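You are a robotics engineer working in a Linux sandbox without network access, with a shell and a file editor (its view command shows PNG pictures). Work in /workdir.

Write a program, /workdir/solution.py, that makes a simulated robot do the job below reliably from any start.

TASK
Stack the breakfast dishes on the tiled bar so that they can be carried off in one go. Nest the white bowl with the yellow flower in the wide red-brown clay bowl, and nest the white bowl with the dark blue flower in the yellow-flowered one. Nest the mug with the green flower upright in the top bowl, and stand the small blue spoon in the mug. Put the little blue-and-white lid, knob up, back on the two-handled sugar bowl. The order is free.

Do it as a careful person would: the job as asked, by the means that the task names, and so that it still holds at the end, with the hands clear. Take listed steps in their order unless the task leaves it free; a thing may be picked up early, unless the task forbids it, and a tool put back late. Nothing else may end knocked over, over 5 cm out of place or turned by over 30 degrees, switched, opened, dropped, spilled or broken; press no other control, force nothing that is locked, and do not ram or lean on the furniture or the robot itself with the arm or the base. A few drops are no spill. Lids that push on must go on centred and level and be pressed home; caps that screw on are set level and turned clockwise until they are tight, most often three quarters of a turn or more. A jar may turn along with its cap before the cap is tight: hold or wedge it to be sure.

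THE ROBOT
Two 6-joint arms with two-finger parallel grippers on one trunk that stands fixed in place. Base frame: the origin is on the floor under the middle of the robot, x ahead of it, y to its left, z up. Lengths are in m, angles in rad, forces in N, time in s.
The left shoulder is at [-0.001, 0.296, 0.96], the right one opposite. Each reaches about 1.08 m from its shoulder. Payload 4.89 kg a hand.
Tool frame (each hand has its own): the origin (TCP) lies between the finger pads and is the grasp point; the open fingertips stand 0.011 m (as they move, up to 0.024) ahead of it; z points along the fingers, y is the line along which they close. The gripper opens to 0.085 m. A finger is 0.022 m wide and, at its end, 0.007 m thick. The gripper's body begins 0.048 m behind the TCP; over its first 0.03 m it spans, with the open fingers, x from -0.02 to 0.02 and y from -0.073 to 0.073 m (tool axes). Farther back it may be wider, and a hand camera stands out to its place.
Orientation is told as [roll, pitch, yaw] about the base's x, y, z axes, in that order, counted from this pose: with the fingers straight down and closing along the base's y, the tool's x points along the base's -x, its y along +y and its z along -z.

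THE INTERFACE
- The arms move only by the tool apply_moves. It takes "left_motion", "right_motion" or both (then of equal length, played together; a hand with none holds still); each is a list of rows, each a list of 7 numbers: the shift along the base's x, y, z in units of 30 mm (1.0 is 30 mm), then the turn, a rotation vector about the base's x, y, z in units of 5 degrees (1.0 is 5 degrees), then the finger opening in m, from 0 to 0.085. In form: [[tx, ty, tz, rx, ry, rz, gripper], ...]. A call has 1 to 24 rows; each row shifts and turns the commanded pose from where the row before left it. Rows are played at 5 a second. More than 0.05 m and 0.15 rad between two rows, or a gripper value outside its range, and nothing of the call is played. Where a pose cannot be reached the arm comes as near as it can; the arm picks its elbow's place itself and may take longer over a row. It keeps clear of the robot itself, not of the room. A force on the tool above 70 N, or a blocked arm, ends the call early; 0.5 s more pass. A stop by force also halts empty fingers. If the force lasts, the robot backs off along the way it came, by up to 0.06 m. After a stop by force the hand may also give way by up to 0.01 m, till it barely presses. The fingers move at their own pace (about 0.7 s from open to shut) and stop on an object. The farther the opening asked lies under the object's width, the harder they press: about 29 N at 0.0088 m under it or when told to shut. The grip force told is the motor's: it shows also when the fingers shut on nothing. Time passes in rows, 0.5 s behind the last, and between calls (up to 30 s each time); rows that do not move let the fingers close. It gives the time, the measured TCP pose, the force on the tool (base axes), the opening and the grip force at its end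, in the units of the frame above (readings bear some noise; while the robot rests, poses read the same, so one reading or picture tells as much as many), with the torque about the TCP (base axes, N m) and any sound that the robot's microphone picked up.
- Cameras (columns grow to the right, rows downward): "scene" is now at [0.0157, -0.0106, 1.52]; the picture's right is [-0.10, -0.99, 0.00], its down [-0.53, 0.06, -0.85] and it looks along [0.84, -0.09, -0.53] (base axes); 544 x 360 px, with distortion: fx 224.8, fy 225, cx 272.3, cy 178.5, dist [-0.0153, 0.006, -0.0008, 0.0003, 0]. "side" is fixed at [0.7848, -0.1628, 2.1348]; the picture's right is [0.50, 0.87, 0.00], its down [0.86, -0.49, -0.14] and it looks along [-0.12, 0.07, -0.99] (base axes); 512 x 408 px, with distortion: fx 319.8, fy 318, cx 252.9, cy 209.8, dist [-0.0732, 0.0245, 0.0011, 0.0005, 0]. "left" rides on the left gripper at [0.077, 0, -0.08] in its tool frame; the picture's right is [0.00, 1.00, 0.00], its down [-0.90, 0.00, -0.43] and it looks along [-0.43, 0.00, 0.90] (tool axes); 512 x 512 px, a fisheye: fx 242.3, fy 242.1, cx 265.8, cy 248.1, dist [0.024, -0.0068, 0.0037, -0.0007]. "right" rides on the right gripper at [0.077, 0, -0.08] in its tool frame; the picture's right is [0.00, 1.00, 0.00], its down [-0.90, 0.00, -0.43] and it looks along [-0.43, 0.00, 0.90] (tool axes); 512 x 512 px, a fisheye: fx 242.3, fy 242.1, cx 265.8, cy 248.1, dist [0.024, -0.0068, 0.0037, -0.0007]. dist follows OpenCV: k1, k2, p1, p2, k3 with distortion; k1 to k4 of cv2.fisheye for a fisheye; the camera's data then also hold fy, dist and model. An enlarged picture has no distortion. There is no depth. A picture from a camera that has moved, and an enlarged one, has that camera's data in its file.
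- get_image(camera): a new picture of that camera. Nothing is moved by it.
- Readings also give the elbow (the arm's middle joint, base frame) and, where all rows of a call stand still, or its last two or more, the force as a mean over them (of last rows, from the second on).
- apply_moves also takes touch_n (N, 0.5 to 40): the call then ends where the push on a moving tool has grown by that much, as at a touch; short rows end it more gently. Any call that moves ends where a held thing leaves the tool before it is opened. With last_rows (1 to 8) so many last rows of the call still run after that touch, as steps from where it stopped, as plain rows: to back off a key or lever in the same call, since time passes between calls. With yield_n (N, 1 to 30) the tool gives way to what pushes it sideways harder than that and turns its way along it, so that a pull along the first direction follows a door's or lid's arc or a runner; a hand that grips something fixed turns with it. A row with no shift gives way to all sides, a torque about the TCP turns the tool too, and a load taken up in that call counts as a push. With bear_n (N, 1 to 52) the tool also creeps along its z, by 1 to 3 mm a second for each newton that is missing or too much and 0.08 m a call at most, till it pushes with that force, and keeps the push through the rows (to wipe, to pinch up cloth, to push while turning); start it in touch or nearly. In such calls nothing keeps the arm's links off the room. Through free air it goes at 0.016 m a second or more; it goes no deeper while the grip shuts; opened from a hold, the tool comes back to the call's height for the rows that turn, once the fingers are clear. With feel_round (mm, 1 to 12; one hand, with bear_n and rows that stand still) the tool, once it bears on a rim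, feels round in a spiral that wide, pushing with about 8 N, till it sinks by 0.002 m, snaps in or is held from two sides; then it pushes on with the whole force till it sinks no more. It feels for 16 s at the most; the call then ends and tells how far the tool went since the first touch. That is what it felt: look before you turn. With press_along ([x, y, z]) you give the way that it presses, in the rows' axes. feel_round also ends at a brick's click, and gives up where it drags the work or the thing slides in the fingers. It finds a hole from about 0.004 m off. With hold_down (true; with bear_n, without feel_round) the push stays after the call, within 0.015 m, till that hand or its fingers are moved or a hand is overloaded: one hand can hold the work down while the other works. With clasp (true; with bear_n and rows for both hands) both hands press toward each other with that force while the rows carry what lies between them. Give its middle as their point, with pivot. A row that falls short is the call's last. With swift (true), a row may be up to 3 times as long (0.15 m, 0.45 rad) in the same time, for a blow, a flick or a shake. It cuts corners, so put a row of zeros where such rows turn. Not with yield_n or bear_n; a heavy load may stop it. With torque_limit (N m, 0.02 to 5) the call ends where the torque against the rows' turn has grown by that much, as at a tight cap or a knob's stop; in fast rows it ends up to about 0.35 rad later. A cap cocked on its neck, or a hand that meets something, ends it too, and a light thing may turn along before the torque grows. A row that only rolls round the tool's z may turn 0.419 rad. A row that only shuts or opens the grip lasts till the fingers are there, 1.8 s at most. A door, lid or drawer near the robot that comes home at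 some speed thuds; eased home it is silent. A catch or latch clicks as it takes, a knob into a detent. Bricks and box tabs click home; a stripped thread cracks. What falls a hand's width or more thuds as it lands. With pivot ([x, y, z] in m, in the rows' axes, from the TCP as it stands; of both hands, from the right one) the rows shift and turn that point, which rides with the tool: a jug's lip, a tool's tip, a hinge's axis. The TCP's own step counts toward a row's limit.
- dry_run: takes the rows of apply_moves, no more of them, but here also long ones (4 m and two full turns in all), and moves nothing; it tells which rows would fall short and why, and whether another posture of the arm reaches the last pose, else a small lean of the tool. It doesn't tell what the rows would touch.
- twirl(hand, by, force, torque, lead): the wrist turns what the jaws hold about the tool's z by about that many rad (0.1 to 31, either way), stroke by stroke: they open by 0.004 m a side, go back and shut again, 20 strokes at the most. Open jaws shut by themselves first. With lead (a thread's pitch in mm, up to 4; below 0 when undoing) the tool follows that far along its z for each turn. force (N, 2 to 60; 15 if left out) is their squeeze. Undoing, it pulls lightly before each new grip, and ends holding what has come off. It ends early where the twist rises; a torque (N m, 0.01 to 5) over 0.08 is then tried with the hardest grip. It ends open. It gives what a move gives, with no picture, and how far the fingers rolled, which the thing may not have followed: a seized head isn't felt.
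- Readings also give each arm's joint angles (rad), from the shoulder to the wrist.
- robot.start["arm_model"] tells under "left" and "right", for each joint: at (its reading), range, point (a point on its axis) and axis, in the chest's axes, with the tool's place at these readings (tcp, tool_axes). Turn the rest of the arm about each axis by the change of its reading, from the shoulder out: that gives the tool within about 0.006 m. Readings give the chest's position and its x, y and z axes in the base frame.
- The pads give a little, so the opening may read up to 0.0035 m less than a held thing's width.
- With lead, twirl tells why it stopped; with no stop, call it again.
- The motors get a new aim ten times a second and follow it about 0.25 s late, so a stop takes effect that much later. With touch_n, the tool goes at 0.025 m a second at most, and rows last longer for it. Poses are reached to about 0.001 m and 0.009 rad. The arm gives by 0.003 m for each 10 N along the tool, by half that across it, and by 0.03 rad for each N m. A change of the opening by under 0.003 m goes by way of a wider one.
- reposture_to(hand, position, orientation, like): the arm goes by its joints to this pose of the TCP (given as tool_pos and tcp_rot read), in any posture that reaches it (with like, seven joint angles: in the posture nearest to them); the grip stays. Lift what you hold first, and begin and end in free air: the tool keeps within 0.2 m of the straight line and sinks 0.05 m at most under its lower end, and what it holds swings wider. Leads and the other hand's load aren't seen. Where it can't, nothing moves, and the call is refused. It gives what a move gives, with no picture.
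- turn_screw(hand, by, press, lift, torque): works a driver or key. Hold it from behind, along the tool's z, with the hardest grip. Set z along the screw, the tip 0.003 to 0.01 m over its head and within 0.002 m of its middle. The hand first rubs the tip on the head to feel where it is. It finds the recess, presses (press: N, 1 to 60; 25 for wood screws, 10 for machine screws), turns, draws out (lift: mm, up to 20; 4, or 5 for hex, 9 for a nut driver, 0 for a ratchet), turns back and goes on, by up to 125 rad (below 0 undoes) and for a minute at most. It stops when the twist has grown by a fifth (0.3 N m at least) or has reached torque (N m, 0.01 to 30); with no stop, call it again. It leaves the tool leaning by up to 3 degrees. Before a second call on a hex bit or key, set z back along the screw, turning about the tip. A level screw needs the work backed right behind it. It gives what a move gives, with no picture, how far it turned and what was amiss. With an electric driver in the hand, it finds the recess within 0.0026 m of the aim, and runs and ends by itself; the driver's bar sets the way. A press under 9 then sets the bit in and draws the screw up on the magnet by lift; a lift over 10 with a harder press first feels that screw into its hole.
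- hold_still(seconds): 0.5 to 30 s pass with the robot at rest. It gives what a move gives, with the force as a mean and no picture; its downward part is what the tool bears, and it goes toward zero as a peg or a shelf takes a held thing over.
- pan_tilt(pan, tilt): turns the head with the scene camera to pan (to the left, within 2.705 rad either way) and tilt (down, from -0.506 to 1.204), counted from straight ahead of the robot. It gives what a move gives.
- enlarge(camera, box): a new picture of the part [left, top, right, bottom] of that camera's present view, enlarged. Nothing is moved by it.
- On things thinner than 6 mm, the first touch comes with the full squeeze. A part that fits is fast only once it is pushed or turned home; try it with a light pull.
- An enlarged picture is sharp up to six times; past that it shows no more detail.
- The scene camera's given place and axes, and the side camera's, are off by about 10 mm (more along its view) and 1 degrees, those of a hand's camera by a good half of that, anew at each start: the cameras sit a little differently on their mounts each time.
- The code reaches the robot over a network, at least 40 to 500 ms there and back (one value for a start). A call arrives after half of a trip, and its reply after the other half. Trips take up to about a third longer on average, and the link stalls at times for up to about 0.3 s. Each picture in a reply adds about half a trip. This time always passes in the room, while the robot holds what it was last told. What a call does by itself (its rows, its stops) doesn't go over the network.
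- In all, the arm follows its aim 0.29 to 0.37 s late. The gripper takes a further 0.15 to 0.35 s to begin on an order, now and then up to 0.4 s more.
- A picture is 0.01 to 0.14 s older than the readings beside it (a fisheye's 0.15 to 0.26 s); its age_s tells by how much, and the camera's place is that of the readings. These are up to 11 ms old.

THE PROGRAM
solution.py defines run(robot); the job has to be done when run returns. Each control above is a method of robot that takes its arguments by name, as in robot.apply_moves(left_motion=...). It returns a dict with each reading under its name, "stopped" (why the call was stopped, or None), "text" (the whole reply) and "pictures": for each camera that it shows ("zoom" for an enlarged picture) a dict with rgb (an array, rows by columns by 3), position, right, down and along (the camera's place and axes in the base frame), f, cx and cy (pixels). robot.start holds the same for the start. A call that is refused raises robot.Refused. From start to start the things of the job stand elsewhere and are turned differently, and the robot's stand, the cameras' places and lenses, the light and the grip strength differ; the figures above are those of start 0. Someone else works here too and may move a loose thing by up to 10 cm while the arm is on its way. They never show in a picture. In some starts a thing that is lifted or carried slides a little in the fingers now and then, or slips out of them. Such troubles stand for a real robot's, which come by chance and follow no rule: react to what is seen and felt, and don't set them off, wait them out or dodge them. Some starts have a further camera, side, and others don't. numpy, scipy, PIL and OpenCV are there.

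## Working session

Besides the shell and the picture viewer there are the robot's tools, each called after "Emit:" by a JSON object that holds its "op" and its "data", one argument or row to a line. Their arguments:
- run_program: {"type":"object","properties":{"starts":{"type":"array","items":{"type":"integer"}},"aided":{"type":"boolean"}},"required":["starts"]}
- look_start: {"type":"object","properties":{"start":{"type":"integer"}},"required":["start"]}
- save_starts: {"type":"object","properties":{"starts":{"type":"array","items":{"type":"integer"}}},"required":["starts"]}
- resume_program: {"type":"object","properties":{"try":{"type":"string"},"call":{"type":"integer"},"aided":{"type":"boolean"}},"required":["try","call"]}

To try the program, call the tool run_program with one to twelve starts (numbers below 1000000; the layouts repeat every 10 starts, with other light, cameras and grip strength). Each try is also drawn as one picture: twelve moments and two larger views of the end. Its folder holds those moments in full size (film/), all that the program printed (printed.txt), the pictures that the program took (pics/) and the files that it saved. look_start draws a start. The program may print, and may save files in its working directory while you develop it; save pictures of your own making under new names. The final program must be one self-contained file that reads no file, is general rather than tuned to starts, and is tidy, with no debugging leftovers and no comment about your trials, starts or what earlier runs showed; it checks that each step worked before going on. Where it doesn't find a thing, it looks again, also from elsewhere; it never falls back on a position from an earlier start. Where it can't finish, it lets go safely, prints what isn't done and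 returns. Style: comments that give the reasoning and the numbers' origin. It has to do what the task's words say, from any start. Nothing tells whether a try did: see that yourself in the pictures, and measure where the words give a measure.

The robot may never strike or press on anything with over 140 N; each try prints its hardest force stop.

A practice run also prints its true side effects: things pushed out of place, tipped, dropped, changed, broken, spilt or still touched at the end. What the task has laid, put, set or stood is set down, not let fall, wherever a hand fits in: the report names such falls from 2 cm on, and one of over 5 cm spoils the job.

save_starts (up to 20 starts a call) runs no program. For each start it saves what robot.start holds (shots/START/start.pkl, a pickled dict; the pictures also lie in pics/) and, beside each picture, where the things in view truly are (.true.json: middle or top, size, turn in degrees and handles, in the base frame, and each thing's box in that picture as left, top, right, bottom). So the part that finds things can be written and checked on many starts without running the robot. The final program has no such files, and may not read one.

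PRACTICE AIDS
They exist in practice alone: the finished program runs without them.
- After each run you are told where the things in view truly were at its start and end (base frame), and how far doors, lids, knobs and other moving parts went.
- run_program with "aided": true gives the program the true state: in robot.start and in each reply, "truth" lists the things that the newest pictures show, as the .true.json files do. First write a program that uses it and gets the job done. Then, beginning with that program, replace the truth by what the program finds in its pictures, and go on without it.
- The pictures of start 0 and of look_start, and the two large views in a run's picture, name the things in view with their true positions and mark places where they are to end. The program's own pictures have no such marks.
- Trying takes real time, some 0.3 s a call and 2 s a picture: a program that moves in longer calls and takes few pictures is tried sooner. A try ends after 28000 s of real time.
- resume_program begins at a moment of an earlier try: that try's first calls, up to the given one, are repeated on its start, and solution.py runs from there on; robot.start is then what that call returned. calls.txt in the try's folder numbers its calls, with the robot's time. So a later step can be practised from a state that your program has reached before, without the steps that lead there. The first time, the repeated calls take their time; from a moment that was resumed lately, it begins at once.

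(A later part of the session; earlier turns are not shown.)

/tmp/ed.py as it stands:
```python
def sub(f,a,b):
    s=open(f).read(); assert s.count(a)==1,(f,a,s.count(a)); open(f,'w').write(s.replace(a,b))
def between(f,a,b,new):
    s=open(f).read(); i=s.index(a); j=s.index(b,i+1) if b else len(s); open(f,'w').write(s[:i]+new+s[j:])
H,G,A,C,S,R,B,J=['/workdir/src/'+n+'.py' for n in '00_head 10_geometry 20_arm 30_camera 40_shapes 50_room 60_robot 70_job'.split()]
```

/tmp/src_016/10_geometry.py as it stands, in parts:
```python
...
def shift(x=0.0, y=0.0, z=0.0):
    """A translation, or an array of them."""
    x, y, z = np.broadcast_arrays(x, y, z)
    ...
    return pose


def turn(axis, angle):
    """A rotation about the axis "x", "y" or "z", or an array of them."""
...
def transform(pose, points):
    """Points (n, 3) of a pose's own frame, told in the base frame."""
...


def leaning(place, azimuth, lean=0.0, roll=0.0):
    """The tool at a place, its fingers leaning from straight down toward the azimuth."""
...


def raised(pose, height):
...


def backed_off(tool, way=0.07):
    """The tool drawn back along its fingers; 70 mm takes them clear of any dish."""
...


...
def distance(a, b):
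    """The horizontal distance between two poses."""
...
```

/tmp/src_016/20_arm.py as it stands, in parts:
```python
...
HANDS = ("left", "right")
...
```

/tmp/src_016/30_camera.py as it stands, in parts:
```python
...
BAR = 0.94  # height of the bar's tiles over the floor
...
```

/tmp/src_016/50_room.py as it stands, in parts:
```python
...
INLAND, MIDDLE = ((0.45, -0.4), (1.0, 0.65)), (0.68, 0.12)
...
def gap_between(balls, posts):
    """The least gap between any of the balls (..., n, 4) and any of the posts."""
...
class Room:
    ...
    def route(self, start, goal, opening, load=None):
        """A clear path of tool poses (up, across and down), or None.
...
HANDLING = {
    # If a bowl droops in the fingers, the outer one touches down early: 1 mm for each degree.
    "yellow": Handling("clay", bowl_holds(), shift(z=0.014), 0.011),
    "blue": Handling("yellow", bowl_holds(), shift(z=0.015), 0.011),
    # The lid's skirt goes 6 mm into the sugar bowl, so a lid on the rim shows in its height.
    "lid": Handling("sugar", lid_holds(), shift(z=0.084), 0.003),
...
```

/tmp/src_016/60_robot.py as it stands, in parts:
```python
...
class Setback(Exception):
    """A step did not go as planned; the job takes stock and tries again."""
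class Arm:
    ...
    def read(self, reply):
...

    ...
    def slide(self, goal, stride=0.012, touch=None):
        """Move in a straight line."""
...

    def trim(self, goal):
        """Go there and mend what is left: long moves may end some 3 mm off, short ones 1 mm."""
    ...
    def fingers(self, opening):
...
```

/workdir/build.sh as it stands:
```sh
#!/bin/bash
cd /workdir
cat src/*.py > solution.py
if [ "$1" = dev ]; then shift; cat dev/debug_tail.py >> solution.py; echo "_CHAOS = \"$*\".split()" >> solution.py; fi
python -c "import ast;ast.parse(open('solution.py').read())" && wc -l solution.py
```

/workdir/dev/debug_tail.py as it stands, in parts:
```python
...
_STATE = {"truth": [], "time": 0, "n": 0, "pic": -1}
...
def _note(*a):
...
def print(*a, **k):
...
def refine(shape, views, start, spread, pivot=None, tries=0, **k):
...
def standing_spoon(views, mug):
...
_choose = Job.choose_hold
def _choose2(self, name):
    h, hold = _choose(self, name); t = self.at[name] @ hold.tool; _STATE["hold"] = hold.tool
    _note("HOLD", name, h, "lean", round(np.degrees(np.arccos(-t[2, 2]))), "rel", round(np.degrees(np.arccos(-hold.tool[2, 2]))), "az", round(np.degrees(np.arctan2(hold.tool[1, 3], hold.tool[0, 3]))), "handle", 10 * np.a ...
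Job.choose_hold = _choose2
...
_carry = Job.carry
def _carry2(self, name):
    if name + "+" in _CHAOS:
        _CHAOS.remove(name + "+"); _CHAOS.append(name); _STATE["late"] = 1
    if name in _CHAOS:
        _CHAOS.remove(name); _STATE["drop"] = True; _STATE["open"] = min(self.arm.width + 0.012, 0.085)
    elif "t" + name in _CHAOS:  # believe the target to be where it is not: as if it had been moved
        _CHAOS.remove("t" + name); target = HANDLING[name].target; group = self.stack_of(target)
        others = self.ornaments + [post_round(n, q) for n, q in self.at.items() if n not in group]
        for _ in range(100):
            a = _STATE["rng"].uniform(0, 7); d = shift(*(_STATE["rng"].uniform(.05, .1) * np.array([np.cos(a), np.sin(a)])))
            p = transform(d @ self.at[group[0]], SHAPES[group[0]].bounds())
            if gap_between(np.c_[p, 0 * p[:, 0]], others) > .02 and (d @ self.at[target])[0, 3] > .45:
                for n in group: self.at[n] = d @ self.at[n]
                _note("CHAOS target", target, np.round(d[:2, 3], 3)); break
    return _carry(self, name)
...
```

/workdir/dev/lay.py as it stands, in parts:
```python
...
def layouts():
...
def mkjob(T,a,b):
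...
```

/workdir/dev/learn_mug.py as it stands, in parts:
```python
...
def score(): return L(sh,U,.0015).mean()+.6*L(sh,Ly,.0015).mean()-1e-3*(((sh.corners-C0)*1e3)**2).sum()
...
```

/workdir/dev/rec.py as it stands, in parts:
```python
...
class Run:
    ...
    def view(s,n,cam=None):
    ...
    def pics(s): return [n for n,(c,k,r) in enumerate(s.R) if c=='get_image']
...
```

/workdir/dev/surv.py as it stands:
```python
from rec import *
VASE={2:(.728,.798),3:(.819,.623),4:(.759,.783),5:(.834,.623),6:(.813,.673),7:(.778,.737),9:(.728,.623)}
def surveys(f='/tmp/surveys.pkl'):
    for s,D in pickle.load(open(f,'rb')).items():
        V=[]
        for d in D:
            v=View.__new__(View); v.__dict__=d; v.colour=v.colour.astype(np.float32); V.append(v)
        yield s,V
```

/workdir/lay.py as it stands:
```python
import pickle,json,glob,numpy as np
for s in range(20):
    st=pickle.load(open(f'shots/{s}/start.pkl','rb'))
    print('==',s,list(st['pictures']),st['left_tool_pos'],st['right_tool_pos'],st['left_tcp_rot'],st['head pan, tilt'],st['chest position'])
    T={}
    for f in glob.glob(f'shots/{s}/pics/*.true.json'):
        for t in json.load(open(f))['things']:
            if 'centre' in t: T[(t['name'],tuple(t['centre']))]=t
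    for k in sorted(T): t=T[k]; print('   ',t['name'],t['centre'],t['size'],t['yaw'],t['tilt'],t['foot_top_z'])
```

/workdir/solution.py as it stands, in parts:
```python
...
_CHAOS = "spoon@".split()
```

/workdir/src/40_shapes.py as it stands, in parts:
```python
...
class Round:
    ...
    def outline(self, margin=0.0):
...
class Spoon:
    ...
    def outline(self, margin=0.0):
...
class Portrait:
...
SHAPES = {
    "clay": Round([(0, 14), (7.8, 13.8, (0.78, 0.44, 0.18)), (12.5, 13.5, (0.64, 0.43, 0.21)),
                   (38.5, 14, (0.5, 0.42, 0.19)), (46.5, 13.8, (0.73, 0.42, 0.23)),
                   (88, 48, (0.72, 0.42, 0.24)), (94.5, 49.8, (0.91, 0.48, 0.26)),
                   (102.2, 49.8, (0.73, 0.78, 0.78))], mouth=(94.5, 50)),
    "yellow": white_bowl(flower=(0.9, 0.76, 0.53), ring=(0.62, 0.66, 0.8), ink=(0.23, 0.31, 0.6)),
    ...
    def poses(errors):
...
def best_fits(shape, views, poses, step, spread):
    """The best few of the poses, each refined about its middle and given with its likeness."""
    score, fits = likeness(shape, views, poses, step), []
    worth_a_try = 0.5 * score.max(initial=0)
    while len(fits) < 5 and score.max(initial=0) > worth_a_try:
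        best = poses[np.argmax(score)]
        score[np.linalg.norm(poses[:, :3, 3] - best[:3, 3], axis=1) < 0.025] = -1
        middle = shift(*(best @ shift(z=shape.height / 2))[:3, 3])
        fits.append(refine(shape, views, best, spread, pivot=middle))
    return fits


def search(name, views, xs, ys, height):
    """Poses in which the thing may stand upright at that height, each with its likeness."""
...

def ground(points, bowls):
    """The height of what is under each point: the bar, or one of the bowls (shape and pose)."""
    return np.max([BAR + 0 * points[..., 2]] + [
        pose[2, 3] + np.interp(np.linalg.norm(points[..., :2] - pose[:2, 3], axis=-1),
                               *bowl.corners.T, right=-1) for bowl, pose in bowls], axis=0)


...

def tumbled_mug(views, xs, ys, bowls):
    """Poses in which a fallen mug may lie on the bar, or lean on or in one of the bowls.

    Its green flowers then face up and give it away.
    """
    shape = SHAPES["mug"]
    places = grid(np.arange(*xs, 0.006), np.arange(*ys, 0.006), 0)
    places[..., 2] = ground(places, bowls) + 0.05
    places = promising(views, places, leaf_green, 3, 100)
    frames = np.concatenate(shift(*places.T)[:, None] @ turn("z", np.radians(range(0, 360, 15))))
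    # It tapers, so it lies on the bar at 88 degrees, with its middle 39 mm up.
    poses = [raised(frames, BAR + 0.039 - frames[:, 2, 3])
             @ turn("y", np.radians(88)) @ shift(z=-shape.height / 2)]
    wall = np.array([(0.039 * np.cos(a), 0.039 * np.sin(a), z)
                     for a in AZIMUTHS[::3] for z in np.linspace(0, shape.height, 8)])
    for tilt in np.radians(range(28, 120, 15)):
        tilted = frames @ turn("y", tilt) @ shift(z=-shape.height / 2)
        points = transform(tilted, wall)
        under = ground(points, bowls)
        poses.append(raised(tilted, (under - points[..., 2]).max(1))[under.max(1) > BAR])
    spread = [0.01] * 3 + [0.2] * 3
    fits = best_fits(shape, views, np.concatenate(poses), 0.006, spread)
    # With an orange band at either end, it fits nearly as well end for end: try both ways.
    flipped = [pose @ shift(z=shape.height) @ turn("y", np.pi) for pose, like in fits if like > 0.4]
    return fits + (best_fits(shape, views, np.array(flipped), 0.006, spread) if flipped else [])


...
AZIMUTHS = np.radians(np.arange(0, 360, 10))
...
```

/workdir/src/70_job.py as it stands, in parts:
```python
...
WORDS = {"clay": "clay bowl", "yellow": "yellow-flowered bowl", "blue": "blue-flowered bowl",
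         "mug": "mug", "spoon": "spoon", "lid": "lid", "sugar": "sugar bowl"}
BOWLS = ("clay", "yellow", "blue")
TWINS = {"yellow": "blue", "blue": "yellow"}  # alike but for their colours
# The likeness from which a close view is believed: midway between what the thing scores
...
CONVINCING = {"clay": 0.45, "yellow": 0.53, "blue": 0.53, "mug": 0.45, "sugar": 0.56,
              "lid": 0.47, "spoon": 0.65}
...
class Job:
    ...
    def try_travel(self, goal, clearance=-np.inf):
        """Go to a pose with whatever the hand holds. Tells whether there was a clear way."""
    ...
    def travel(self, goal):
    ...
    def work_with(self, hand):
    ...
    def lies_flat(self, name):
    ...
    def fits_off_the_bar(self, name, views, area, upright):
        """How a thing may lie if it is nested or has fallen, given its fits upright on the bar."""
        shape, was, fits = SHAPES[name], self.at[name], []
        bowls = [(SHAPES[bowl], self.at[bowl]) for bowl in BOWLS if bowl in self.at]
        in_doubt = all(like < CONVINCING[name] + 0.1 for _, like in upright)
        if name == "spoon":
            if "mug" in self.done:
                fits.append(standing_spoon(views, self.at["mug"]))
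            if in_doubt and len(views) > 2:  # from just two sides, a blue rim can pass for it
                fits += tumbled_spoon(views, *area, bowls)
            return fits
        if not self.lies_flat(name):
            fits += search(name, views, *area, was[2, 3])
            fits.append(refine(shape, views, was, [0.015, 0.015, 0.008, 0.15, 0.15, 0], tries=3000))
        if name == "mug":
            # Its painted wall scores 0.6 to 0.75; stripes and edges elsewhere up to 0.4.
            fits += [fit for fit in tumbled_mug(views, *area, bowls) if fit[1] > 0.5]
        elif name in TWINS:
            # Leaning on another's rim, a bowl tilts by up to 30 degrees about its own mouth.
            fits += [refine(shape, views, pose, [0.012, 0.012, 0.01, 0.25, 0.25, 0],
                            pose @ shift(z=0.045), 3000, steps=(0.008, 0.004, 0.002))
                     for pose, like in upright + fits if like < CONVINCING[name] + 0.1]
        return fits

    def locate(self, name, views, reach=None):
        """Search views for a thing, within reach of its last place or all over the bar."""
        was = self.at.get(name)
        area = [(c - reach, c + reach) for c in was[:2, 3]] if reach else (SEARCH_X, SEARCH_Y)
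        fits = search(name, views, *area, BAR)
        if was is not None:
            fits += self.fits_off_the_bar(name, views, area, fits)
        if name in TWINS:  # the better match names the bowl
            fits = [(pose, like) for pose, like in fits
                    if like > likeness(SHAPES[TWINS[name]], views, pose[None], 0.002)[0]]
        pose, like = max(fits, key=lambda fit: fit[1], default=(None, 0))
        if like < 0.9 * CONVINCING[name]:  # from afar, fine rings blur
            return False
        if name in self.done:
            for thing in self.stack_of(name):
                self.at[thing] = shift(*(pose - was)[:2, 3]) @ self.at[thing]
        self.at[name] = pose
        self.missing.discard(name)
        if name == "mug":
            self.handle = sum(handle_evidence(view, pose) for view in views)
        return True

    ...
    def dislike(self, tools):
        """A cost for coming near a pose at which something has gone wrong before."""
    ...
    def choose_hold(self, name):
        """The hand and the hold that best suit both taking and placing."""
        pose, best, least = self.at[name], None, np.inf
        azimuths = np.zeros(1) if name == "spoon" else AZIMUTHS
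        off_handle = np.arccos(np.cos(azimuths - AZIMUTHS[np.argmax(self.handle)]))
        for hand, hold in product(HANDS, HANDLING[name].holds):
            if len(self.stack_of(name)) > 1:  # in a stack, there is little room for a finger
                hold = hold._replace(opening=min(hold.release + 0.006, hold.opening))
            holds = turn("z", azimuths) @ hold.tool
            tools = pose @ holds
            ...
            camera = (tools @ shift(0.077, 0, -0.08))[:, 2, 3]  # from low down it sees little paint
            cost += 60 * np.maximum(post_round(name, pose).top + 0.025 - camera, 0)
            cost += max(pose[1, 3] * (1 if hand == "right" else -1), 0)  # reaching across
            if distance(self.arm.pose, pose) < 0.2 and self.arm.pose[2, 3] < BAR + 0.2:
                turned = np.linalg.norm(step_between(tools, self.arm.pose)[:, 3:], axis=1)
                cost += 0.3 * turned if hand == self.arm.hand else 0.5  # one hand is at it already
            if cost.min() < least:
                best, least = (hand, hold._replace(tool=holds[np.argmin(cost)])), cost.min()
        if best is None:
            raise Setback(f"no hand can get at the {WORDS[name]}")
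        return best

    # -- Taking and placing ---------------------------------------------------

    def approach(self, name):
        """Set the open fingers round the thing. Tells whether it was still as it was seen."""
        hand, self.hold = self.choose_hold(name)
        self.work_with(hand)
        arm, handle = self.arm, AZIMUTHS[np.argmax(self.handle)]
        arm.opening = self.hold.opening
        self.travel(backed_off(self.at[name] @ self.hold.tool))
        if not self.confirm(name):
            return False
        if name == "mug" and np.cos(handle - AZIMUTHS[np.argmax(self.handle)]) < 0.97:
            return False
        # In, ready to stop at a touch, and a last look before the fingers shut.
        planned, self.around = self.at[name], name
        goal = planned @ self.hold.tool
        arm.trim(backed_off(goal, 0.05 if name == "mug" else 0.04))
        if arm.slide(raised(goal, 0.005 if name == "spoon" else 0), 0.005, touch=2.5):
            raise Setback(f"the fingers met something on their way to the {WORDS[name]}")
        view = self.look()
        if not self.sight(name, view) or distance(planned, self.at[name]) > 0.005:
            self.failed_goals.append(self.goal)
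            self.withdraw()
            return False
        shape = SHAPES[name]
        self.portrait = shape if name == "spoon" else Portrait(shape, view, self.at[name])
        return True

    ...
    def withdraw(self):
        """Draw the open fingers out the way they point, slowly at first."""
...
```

```bash
cd /workdir; sed -i 's/np.arccos(-t\[2, 2\])/np.arccos(np.clip(-t[2, 2], -1, 1))/; s/np.arccos(-hold.tool\[2, 2\])/np.arccos(np.clip(-hold.tool[2, 2], -1, 1))/' dev/debug_tail.py; for s in 82 83 84 86 87; do echo == $s; sed -n '/CHAOS drop aside/,$p' runs/017_start$s/trace.txt | grep -v " rows " | cut -c1-130 | head -14; done; cat dev/lay.py
```

```text
== 82
[126 353.3] CHAOS drop aside 0.083
[128 357.9] PRINT Setback: practice drop.
[131 364.8] PRINT Looking round for the spoon.
[135 371.6]   standing 0.14 at [0.4584 0.0785 1.053 ] tilt 63.6 ERR [29.5 67.9 51.9] truetilt 89
[137 376.7]   standing 0.10 at [0.4584 0.0785 1.053 ] tilt 63.6 ERR [29.5 67.9 51.9] truetilt 89
[139 383.7]   standing 0.08 at [0.4584 0.0785 1.053 ] tilt 63.6 ERR [29.5 67.9 51.9] truetilt 89
[141 392.6]   standing 0.06 at [0.4584 0.0785 1.053 ] tilt 63.6 ERR [29.5 67.9 51.9] truetilt 89
[151 420.3]   fit best_fits spoon 0.48 at [1.0268 0.2424 0.94  ] tilt 0.0 ERR [596.8 230.4 -60. ] truetilt 89
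[151 420.3]   standing 0.12 at [0.4479 0.0835 1.053 ] tilt 63.7 ERR [18.2 73.2 51.8] truetilt 89
[164 456.2]   standing 0.01 at [0.4512 0.1201 1.0525] tilt 62.7 ERR [ 22.7 107.2  51.4] truetilt 89
[164 456.2]   fit best_fits spoon 0.45 at [0.4323 0.012  0.9996] tilt 64.0 ERR [ 0.8 -1.  -1.6] truetilt 89
[176 487.3]   fit best_fits spoon 0.61 at [0.9956 0.2834 0.94  ] tilt 0.0 ERR [565.6 271.4 -60. ] truetilt 89
[176 487.3]   fit best_fits spoon 0.43 at [1.0022 0.274  0.94  ] tilt 0.0 ERR [572.2 262.  -60. ] truetilt 89
[176 487.3]   standing 0.04 at [0.4465 0.1166 1.0526] tilt 62.9 ERR [ 18.2 104.1  51.5] truetilt 89
== 83
[127 332.4] CHAOS drop aside 0.067
[129 336.4] PRINT Setback: practice drop.
[132 343.2] PRINT Looking round for the spoon.
[136 349.1]   fit best_fits spoon 0.76 at [ 0.7915 -0.063   0.94  ] tilt 0.0 ERR [-1.5 -1.   0. ] truetilt 0
[136 349.1]   fit best_fits spoon 0.76 at [ 0.7914 -0.0632  0.94  ] tilt 0.0 ERR [-1.6 -1.2  0. ] truetilt 0
[136 349.1]   fit best_fits spoon 0.76 at [ 0.7914 -0.0632  0.94  ] tilt 0.0 ERR [-1.6 -1.2  0. ] truetilt 0
[136 349.1]   standing 0.02 at [ 0.6443 -0.1126  1.0488] tilt 55.6 ERR [-147.2  -51.4  107.9] truetilt 0
[136 349.1] PRINT Setback: no hand can get at the spoon.
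[136 349.1] PRINT Setback: no hand can get at the spoon.
[136 349.1] PRINT Setback: no hand can get at the spoon.
[136 349.1] PRINT Setback: no hand can get at the spoon.
[136 349.1] PRINT Setback: no hand can get at the spoon.
[136 349.1] PRINT Setback: no hand can get at the spoon.
[136 349.1] PRINT Setback: no hand can get at the spoon.
== 84
[130 325.1] CHAOS drop aside 0.052
[132 329.0] PRINT Setback: practice drop.
[135 335.3] PRINT Looking round for the spoon.
[139 341.6]   fit best_fits spoon 0.88 at [ 0.6918 -0.1697  0.94  ] tilt 0.0 ERR [-0.2 -0.7  0. ] truetilt 0
[139 341.6]   fit best_fits spoon 0.83 at [ 0.7136 -0.1551  0.94  ] tilt 0.0 ERR [21.6 13.9  0. ] truetilt 0
[139 341.6]   standing 0.07 at [ 0.5255 -0.0193  1.0542] tilt 62.2 ERR [-168.   148.8  113.2] truetilt 0
[139 341.6] HOLD spoon right lean 15 rel 15 az -180 handle 30 joints [ 0.2  0.7  0.9  1.4  1.7 -0.4]
[142 354.0]   fit sight spoon 0.95 at [ 0.6908 -0.1686  0.94  ] tilt 0.0 ERR [-1.2  0.4  0. ] truetilt 0
[145 359.4]   fit sight spoon 0.96 at [ 0.6906 -0.1683  0.94  ] tilt 0.0 ERR [-1.4  0.7  0. ] truetilt 0
[149 366.5]   fit look spoon 0.94 at [ 0.6904 -0.1677  0.9743] tilt 0.2 ERR [-1.6  1.3 -0.7] truetilt 0
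[151 371.9]   fit look spoon 0.91 at [ 0.475  -0.0518  1.2112] tilt 65.6 ERR [-1.1  1.8 -1. ] truetilt 65
[151 371.9]   fit sight mug 0.70 at [ 0.5007 -0.0186  0.9872] tilt 0.9 ERR [-1.3  0.5  1.2] truetilt 1
[155 387.0] LOWER spoon True high -6.1 spin 230 droop 0.8
[159 393.7]   fit sight mug 0.70 at [ 0.5022 -0.0174  0.9866] tilt 0.3 ERR [0.2 1.6 0.6] truetilt 1
== 86
[122 310.6] CHAOS drop aside 0.071
[124 314.6] PRINT Setback: practice drop.
[127 321.2] PRINT Looking round for the spoon.
[131 326.6]   standing 0.18 at [ 0.5841 -0.0191  1.0529] tilt 62.3 ERR [-51.6  35.3  20.8] truetilt 55
[133 331.5]   standing 0.18 at [ 0.5842 -0.0307  1.0528] tilt 62.2 ERR [-51.1  24.5  20.8] truetilt 55
[133 331.5]   fit best_fits spoon 0.45 at [ 0.6322 -0.0529  1.0199] tilt 51.2 ERR [ -1.   -0.2 -11.8] truetilt 55
[135 338.6]   standing 0.22 at [ 0.5827 -0.026   1.05  ] tilt 57.5 ERR [-52.3  29.4  18.1] truetilt 55
[135 338.6]   fit best_fits spoon 0.49 at [ 0.6345 -0.0557  1.0318] tilt 38.3 ERR [-0.5 -1.   0.3] truetilt 55
[137 347.0]   standing 0.18 at [ 0.5827 -0.026   1.05  ] tilt 57.5 ERR [-52.3  29.4  18.1] truetilt 55
[137 347.0]   fit best_fits spoon 0.51 at [ 0.6349 -0.0556  1.0315] tilt 39.9 ERR [-0.3 -1.   0.1] truetilt 55
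[147 373.9]   standing 0.20 at [ 0.5813 -0.0157  1.0523] tilt 61.6 ERR [-53.8  37.   20.2] truetilt 55
[160 405.2]   standing 0.01 at [ 0.5796 -0.0141  1.0502] tilt 57.5 ERR [-56.   40.4  18.2] truetilt 55
[160 405.2]   fit best_fits spoon 0.50 at [ 0.637  -0.0553  1.032 ] tilt 42.0 ERR [ 1.8 -0.7  0.5] truetilt 55
[172 436.0]   standing 0.16 at [ 0.5849 -0.0249  1.0529] tilt 62.2 ERR [-50.7  29.9  20.8] truetilt 55
== 87
[127 315.9] CHAOS drop aside 0.063
[129 319.8] PRINT Setback: practice drop.
[132 326.3] PRINT Looking round for the spoon.
[136 334.0]   standing 0.02 at [ 0.5321 -0.0815  1.0522] tilt 61.6 ERR [ 263.1 -177.9 1051.2] truetilt 0
[138 339.2]   standing 0.01 at [ 0.5321 -0.0815  1.0522] tilt 61.6 ERR [ 263.1 -177.9 1051.2] truetilt 0
[140 346.0]   standing 0.01 at [ 0.5321 -0.0815  1.0522] tilt 61.6 ERR [ 263.1 -177.9 1051.2] truetilt 0
[142 353.2]   standing 0.05 at [ 0.4907 -0.0987  1.0532] tilt 64.5 ERR [ 223.9 -192.4 1052.1] truetilt 0
[152 379.1]   standing 0.00 at [ 0.4949 -0.0962  1.0491] tilt 57.0 ERR [ 228.4 -191.9 1048.2] truetilt 0
[165 410.3]   standing 0.02 at [ 0.4996 -0.0966  1.0478] tilt 56.2 ERR [ 232.8 -190.5 1046.9] truetilt 0
[177 439.5]   standing 0.03 at [ 0.5022 -0.0707  1.0525] tilt 63.1 ERR [ 235.7 -166.7 1051.4] truetilt 0
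[188 467.2]   standing 0.01 at [ 0.4988 -0.0726  1.0526] tilt 63.4 ERR [ 232.4 -168.4 1051.5] truetilt 0
[188 467.2] PRINT Setback: the spoon is nowhere to be seen.
[189 479.6] PRINT Done: yellow-flowered bowl to clay bowl.
[189 479.6] PRINT Done: blue-flowered bowl to yellow-flowered bowl.
# true layouts + ornaments for offline planning tests
from surv import *
def layouts():
    f='/tmp/lay.pkl'
    if not os.path.exists(f):
        out={}
        for s,V in surveys():
            a=find_ornaments(V); b=None; T={}
            for t in [t for v in V for t in v.truth][::-1]:
                nm=t['name']
                if 'top' in t and 'mug' in nm: T['mug']=shift(*t['top'][:2],BAR)@turn('z',np.radians(t.get('yaw',0)))
                if 'centre' not in t: continue
                k={'clay bowl':'clay','enamel spoon':'spoon','sugar bowl':'sugar','sugar bowl lid':'lid'}.get(nm)
                if nm=='talavera bowl': k='yellow' if t['centre'][0]<.72 else 'blue'
                if k: T[k]=shift(*t['centre'][:2],BAR)@turn('z',np.radians(t['yaw']))
            out[s%10]=(T,a,b)
        pickle.dump(out,open(f,'wb'))
    return pickle.load(open(f,'rb'))
class R: pass
START=stream('/workdir/runs/010_start42/record.pkl')[0][2] if not os.path.exists('/tmp/start.pkl') else pickle.load(open('/tmp/start.pkl','rb'))
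if not os.path.exists('/tmp/start.pkl'): pickle.dump({k:v for k,v in START.items() if k!='pictures'},open('/tmp/start.pkl','wb'))
def mkjob(T,a,b):
    r=R(); r.start=START; job=Job(r); job.at=dict(T); job.ornaments=a; job.handle[0]=1
    for h in HANDS: job.arms[h].pose=PARKED[h]
    return job
def plan(job,name,paths=None):
    t0=time.time()
    try: h,H=job.choose_hold(name); hold=H.tool
    except Setback:
        job.at[name]=shift(*job.at[HANDLING[name].target][:3,3])@HANDLING[name].seat
        return name+' NONE'
    tool=job.at[name]@hold; grip=np.linalg.inv(hold); cost=job.placing_costs(h,name,grip,tool)
    r1=job.room(h).route(job.arms[h].pose,backed_off(tool),H.opening)
    job.at.pop(name); load=transform(grip,SHAPES[name].bounds())
    if not np.isfinite(cost).any():
        job.at[name]=shift(*job.at[HANDLING[name].target][:3,3])@HANDLING[name].seat; return f'{name} RELAY {h} {r1 is not None}'
    for k,spin in enumerate(AZIMUTHS[np.argsort(cost)[:np.isfinite(cost).sum()]]):
        hv,g=job.placings(name,grip,spin)
        r2=job.room(h).route(raised(tool,.035),hv,.01,load)
        if r2 is not None: break
    job.at[name]=g@grip
    r3=job.room(h).route(backed_off(g),PARKED[h],.02)
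    if paths is not None: paths.append((name,h,r1,r2,load,dict(job.at)))
    az=lambda t:int(np.degrees(np.arctan2(t[1,2],t[0,2])))
    return f"{name} {h[0]} l{np.degrees(np.arccos(-tool[2,2])):.0f} {az(tool)}>{az(g)} c{cost.min():.1f}{'' if k==0 else ' SPIN%d'%k} {'' if all(x is not None for x in (r1,r2,r3)) else 'NOWAY'+str([int(x is not None) for x in (r1,r2,r3)])}"
```

```bash
cd /workdir; cat > /tmp/v.py <<'EOF'
import sys; sys.path.insert(0,'/workdir/dev')
from rec import *
rows=[]
for s in (82,83,86):
    r=Run(f'017_start{s}')
    n0=[int(l[1:4]) for l in open(r.dir+'/trace.txt') if 'CHAOS drop aside' in l][0]
    P=[n for n in r.pics() if n>n0][:4]; print(s,P,[t for t in r.view(P[0]).truth if 'spoon' in t['name']])
    ims=[cv2.resize(r.view(n).rgb[:400],None,fx=.75,fy=.75,interpolation=cv2.INTER_AREA) for n in P]
    ims+= [ims[0]*0]*(4-len(ims)); rows.append(np.hstack(ims))
cv2.imwrite('/tmp/a.png',np.vstack(rows)[...,::-1])
EOF
OMP_NUM_THREADS=1 python /tmp/v.py
```

```text
82 [133, 135, 137, 139] [{'name': 'enamel spoon', 'centre': [0.43, 0.012, 1.002], 'size': [0.141, 0.028, 0.004], 'yaw': 28.0, 'tilt': 89, 'foot_top_z': [0.935, 1.069]}]
83 [134, 136] [{'name': 'enamel spoon', 'centre': [0.793, -0.062, 0.942], 'size': [0.141, 0.028, 0.004], 'yaw': 102.0, 'tilt': 0, 'foot_top_z': [0.94, 0.944]}]
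86 [129, 131, 133, 135] [{'name': 'enamel spoon', 'centre': [0.634, -0.054, 1.033], 'size': [0.141, 0.028, 0.004], 'yaw': 126.0, 'tilt': 55, 'foot_top_z': [0.98, 1.085]}]
```

View /tmp/a.png

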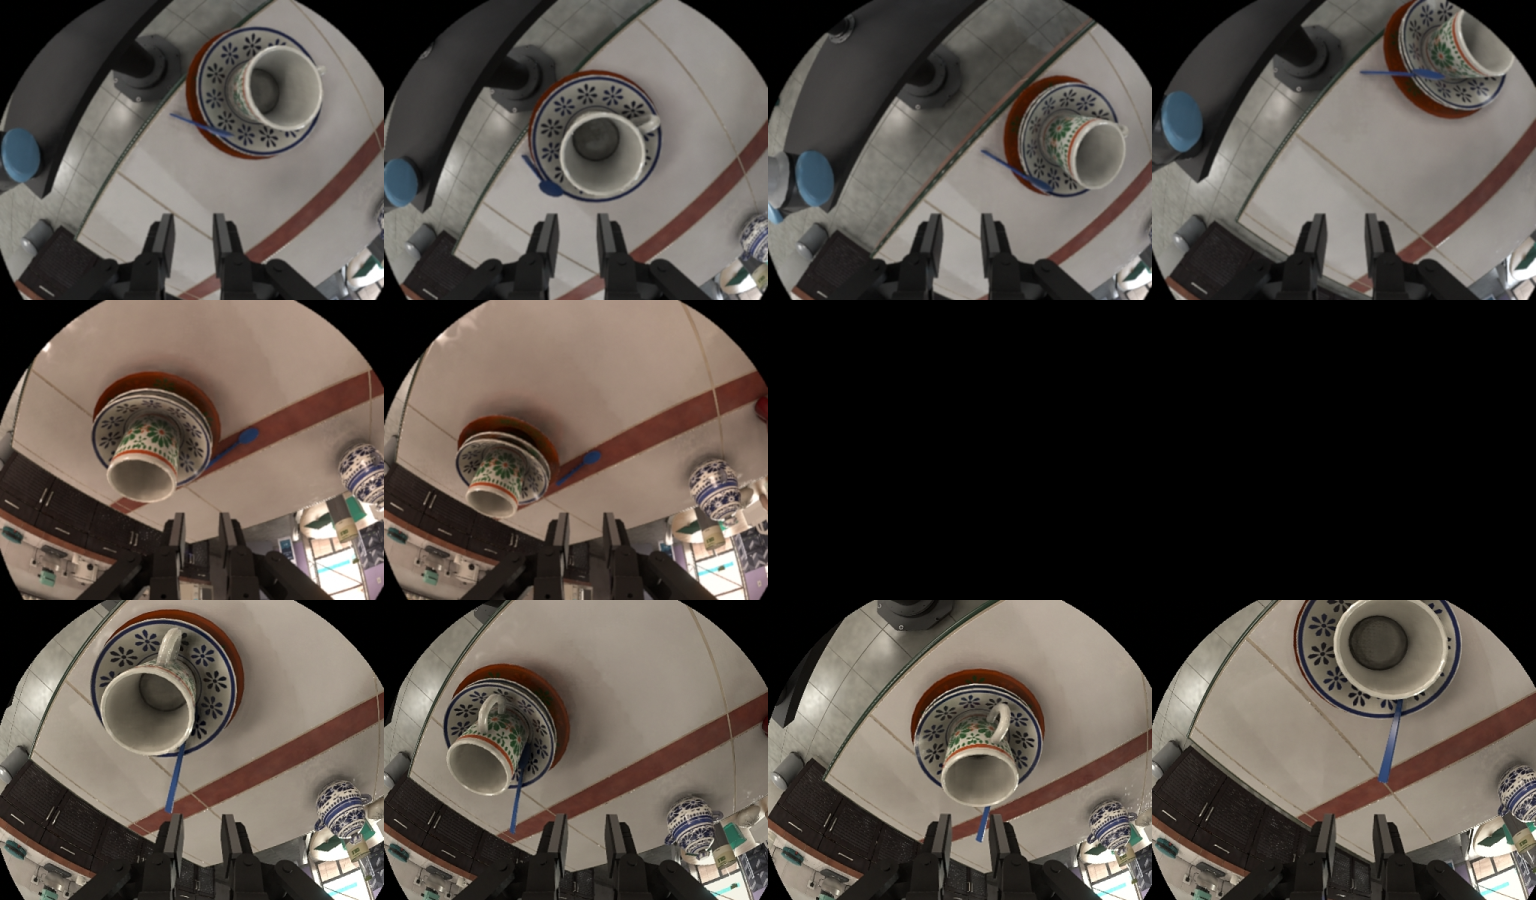

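```bash
cd /workdir; cat > /tmp/e3.py <<'EOF'
exec(open('/tmp/ed.py').read())
between(S,'def ground(points, bowls):','''    shape = SHAPES["mug"]
    places = grid''','''def tumbled_mug(views, xs, ys, bowls):
    """Poses in which a fallen mug may lie on the bar, or lean on or in one of the bowls.

    bowls holds their shapes and poses. The mug's green flowers then face up and give it away.
    """
    def ground(points):
        return np.max([BAR + 0 * points[..., 2]] + [
            pose[2, 3] + np.interp(np.linalg.norm(points[..., :2] - pose[:2, 3], axis=-1),
                                   *bowl.corners.T, right=-1) for bowl, pose in bowls], axis=0)

''')
sub(S,'ground(places, bowls)','ground(places)'); sub(S,'ground(points, bowls)','ground(points)')
sub(S,'0.5 * score.max(initial=0)','max(0.5 * score.max(), 0)'); sub(S,'score.max(initial=0) >','score.max() >')
between(J,'''        bowls = [(SHAPES[bowl], self.at[bowl]) for bowl in BOWLS''','''    def locate(''','''        if name == "spoon":
            return [standing_spoon(views, self.at["mug"])] if "mug" in self.done else []
        if not self.lies_flat(name):
            fits += search(name, views, *area, was[2, 3])
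            fits.append(refine(shape, views, was, [0.015, 0.015, 0.008, 0.15, 0.15, 0], tries=3000))
        if name == "mug":
            bowls = [(SHAPES[bowl], self.at[bowl]) for bowl in ("clay", *TWINS) if bowl in self.at]
            # Its painted wall scores 0.6 to 0.75; stripes and edges elsewhere up to 0.4.
            fits += [fit for fit in tumbled_mug(views, *area, bowls) if fit[1] > 0.5]
        if name in TWINS:
            # On another's rim, a bowl leans by up to 30 degrees. It then fits poorly upright,
            # but at about the right place for its mouth.
            fits += [refine(shape, views, pose, [0.012, 0.012, 0.01, 0.25, 0.25, 0],
                            pose @ shift(z=0.045), 3000, steps=(0.008, 0.004, 0.002))
                     for pose, like in upright + fits if like < CONVINCING[name] + 0.1]
        return fits

''')
sub(J,'BOWLS = ("clay", "yellow", "blue")\n','')
sub(J,'''        """The hand and the hold that best suit both taking and placing."""''','''        """The hand and the hold that best suit both taking and placing, or None."""''')
sub(J,'''        if best is None:
            raise Setback(f"no hand can get at the {WORDS[name]}")
        return best
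''','''        return best
''')
sub(J,'''    def approach(self, name):
        """Set the open fingers round the thing. Tells whether it was still as it was seen."""
        hand, self.hold = self.choose_hold(name)
''','''    def drag_spoon(self):
        """Draw the spoon 70 mm into the open under the tips of a shut hand, which leans away."""
        ways = -0.07 * np.c_[np.cos(AZIMUTHS), np.sin(AZIMUTHS)]
        best, least = None, np.inf
        for hand, x, lean, roll in product(HANDS, (-0.055, 0, 0.05), (0.3, 0.7), (0, np.pi)):
            room, tips = self.room(hand, without="spoon"), (self.at["spoon"] @ shift(x=x))[:3, 3]
            ends = np.clip(tips[:2] + ways, *INLAND)
            starts = backed_off(leaning(tips, AZIMUTHS, lean, roll), 0.03)
            moves = shift(*(ends - tips[:2]).T)
            cost = room.cost(np.stack([backed_off(starts), starts, moves @ starts], 1), 0)
            cost -= 50 * gap_between(np.c_[ends, 0 * ends + (BAR, 0)][:, None], room.posts)
            cost += self.dislike(backed_off(starts))
            k = np.argmin(cost)
            if cost[k] < least:
                best, least = (hand, starts[k], moves[k]), cost[k]
        if best is not None:
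            hand, start, move = best
            self.work_with(hand)
            self.arm.opening = 0
            self.travel(backed_off(start))
            self.arm.trim(raised(start, 0.01))
            if self.arm.slide(raised(start, -0.008), 0.001, touch=2):
                self.arm.slide(move @ self.arm.pose, 0.005)
            self.withdraw()

    def approach(self, name):
        """Set the open fingers round the thing. Tells whether it was still as it was seen."""
        choice = self.choose_hold(name)
        if choice is None:
            self.missing.add(name)
            if name == "spoon":
                self.drag_spoon()
            raise Setback(f"no hand could get at the {WORDS[name]} where it lay")
        hand, self.hold = choice
''')
sub('/workdir/dev/debug_tail.py','''    h, hold = _choose(self, name); t =''','''    c = _choose(self, name)
    if c is None: _note("HOLD none", name); return None
    h, hold = c; t =''')
sub('/workdir/dev/lay.py','''    try: h,H=job.choose_hold(name); hold=H.tool
    except Setback:''','''    try: h,H=job.choose_hold(name); hold=H.tool
    except TypeError:''')
# practice: lay the spoon flat beside the stack
sub('/workdir/dev/debug_tail.py','''def _carry2(self, name):
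''','''def _carry2(self, name):
    if name == "spoon" and "beside" in _CHAOS:
        _CHAOS.remove("beside"); room = self.room(self.arm.hand); c = self.at["clay"]; rng = _STATE["rng"]
        for _ in range(300):
            a = rng.uniform(0, 7); d = rng.uniform(.135, .15)
            sp = shift(*c[:3, 3]) @ turn("z", a) @ shift(x=d) @ turn("z", rng.choice([-1, 1]) * np.pi / 2 + rng.uniform(-.15, .15))
            goal = raised(sp @ np.linalg.inv(self.grip), .045)
            if sp[0, 3] > .47 and self.try_travel(goal, clearance=-.0): break
            if sp[0, 3] > .47 and self.try_travel(raised(goal, .03), clearance=0): break
        _note("CHAOS drop beside", round(d, 3)); self.arm.fingers(.03); self.arm.fingers(0)
        raise Setback("practice drop")
''')
EOF
python /tmp/e3.py; cat > /tmp/dr.py <<'EOF'
import sys; sys.path.insert(0,'/workdir/dev')
from lay import *
rng=np.random.default_rng(0); n=ok=nd=0
for s,(T,a,b) in sorted(layouts().items()):
  for k in range(8):
    job=mkjob(T,a,b)
    for nm in ('yellow','blue','lid','mug'): job.at[nm]=shift(*job.at[HANDLING[nm].target][:3,3])@HANDLING[nm].seat
    near=rng.choice(['clay','clay','sugar'])
    sp=shift(*job.at[near][:3,3])@turn('z',rng.uniform(0,7))@shift(x=rng.uniform(.1,.2)-(near=='sugar')*.03)@turn('z',rng.uniform(0,7))
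    pts=transform(sp,SHAPES['spoon'].outline())
    if sp[0,3]<.42 or np.linalg.norm(pts[:,:2]-job.at[near][:2,3],axis=1).min()<.06: continue
    job.at['spoon']=sp; n+=1
    if job.choose_hold('spoon') is not None: ok+=1; continue
    log=[]
    job.work_with=lambda h:setattr(job,'arm',job.arms[h])
    job.travel=lambda g:log.append(job.room(job.arm.hand).route(job.arm.pose,g,0) is not None)
    for arm in job.arms.values():
        arm.trim=lambda g:None
        arm.slide=lambda g,*a,**k:(log.append(g),True)[1]
    job.withdraw=lambda:None
    res=[]
    for it in range(3):
        log.clear(); job.drag_spoon()
        if not log: res.append('nodrag'); break
        d=log[2]@np.linalg.inv(job.arm.pose); job.at['spoon']=d@job.at['spoon']
        res.append((job.arm.hand,log[0],d[:2,3].round(3)))
        if job.choose_hold('spoon') is not None: res.append('OK'); nd+=1; break
    print(s,near,round(distance(sp,job.at[near]),3),sp[:2,3].round(2),res)
print(n,ok,nd)
EOF
OMP_NUM_THREADS=1 python /tmp/dr.py
```

```text
0 sugar 0.156 [1.08 0.16] ['nodrag']
0 sugar 0.156 [0.97 0.3 ] ['nodrag']
1 sugar 0.142 [1.08 0.34] ['nodrag']
1 sugar 0.104 [1.09 0.26] ['nodrag']
3 sugar 0.156 [1.13 0.21] ['nodrag']
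3 sugar 0.162 [1.1  0.09] ['nodrag']
4 sugar 0.146 [1.04 0.18] ['nodrag']
5 sugar 0.078 [0.87 0.16] [('left', True, array([-0.07,  0.  ])), 'OK']
6 sugar 0.156 [1.05 0.  ] [('right', True, array([-0.035, -0.061])), 'OK']
6 sugar 0.123 [1.   0.26] ['nodrag']
7 clay 0.119 [0.44 0.  ] [('left', True, array([-0.024,  0.066])), 'OK']
8 sugar 0.102 [0.96 0.16] [('right', True, array([-0.035, -0.061])), 'OK']
9 sugar 0.079 [0.89 0.15] [('right', True, array([-0.012, -0.069])), ('right', True, array([ 0.  , -0.07])), 'OK']
49 36 5
```

```bash
cd /workdir; cat > /tmp/e4.py <<'EOF'
exec(open('/tmp/ed.py').read())
between(J,'''    def drag_spoon(self):''','''    def approach(''','''    def drag_spoon(self):
        """Draw a hemmed-in spoon 70 mm into the open, under the lower edge of the shut fingers."""
        ways = -0.07 * np.c_[np.cos(AZIMUTHS), np.sin(AZIMUTHS)]  # the hand leans this way too
        best, least = None, np.inf
        for hand, x, lean, roll in product(HANDS, (-0.055, 0, 0.05), (0.3, 0.7), (0, np.pi)):
            room = self.room(hand, without="spoon")
            spot = (self.at["spoon"] @ shift(x, 0, 0.012))[:3, 3]
            starts = leaning(spot, AZIMUTHS, lean) @ shift(-0.011, 0, -0.024) @ turn("z", roll)
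            ends = np.clip(spot[:2] + ways, *INLAND)
            moves = shift(*(ends - spot[:2]).T)
            cost = (room.cost(np.stack([backed_off(starts), starts, moves @ starts], 1), 0)
                    + self.dislike(backed_off(starts))
                    - 50 * gap_between(np.c_[ends, 0 * ends + (BAR, 0)][:, None], room.posts))
            if cost.min() < least:
                best, least = (hand, starts[np.argmin(cost)], moves[np.argmin(cost)]), cost.min()
        if best is not None:
            hand, start, move = best
            self.work_with(hand)
            self.arm.opening = 0
            self.travel(backed_off(start))
            self.arm.trim(start)
            if self.arm.slide(raised(start, -0.016), 0.001, touch=2):
                self.arm.slide(move @ self.arm.pose, 0.005)
            self.withdraw()

''')
EOF
python /tmp/e4.py; OMP_NUM_THREADS=1 python /tmp/dr.py | tail -8; ./build.sh dev beside blue+; awk 'length>100' src/*.py
```

```text
4 sugar 0.146 [1.04 0.18] ['nodrag']
5 sugar 0.078 [0.87 0.16] [('left', True, array([-0.07,  0.  ])), 'OK']
6 sugar 0.156 [1.05 0.  ] [('right', True, array([-0.045, -0.054])), 'OK']
6 sugar 0.123 [1.   0.26] ['nodrag']
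7 clay 0.119 [0.44 0.  ] [('right', True, array([-0.012,  0.069])), 'OK']
8 sugar 0.102 [0.96 0.16] [('right', True, array([-0.035, -0.061])), 'OK']
9 sugar 0.079 [0.89 0.15] ['nodrag']
49 36 4
1773 solution.py
```

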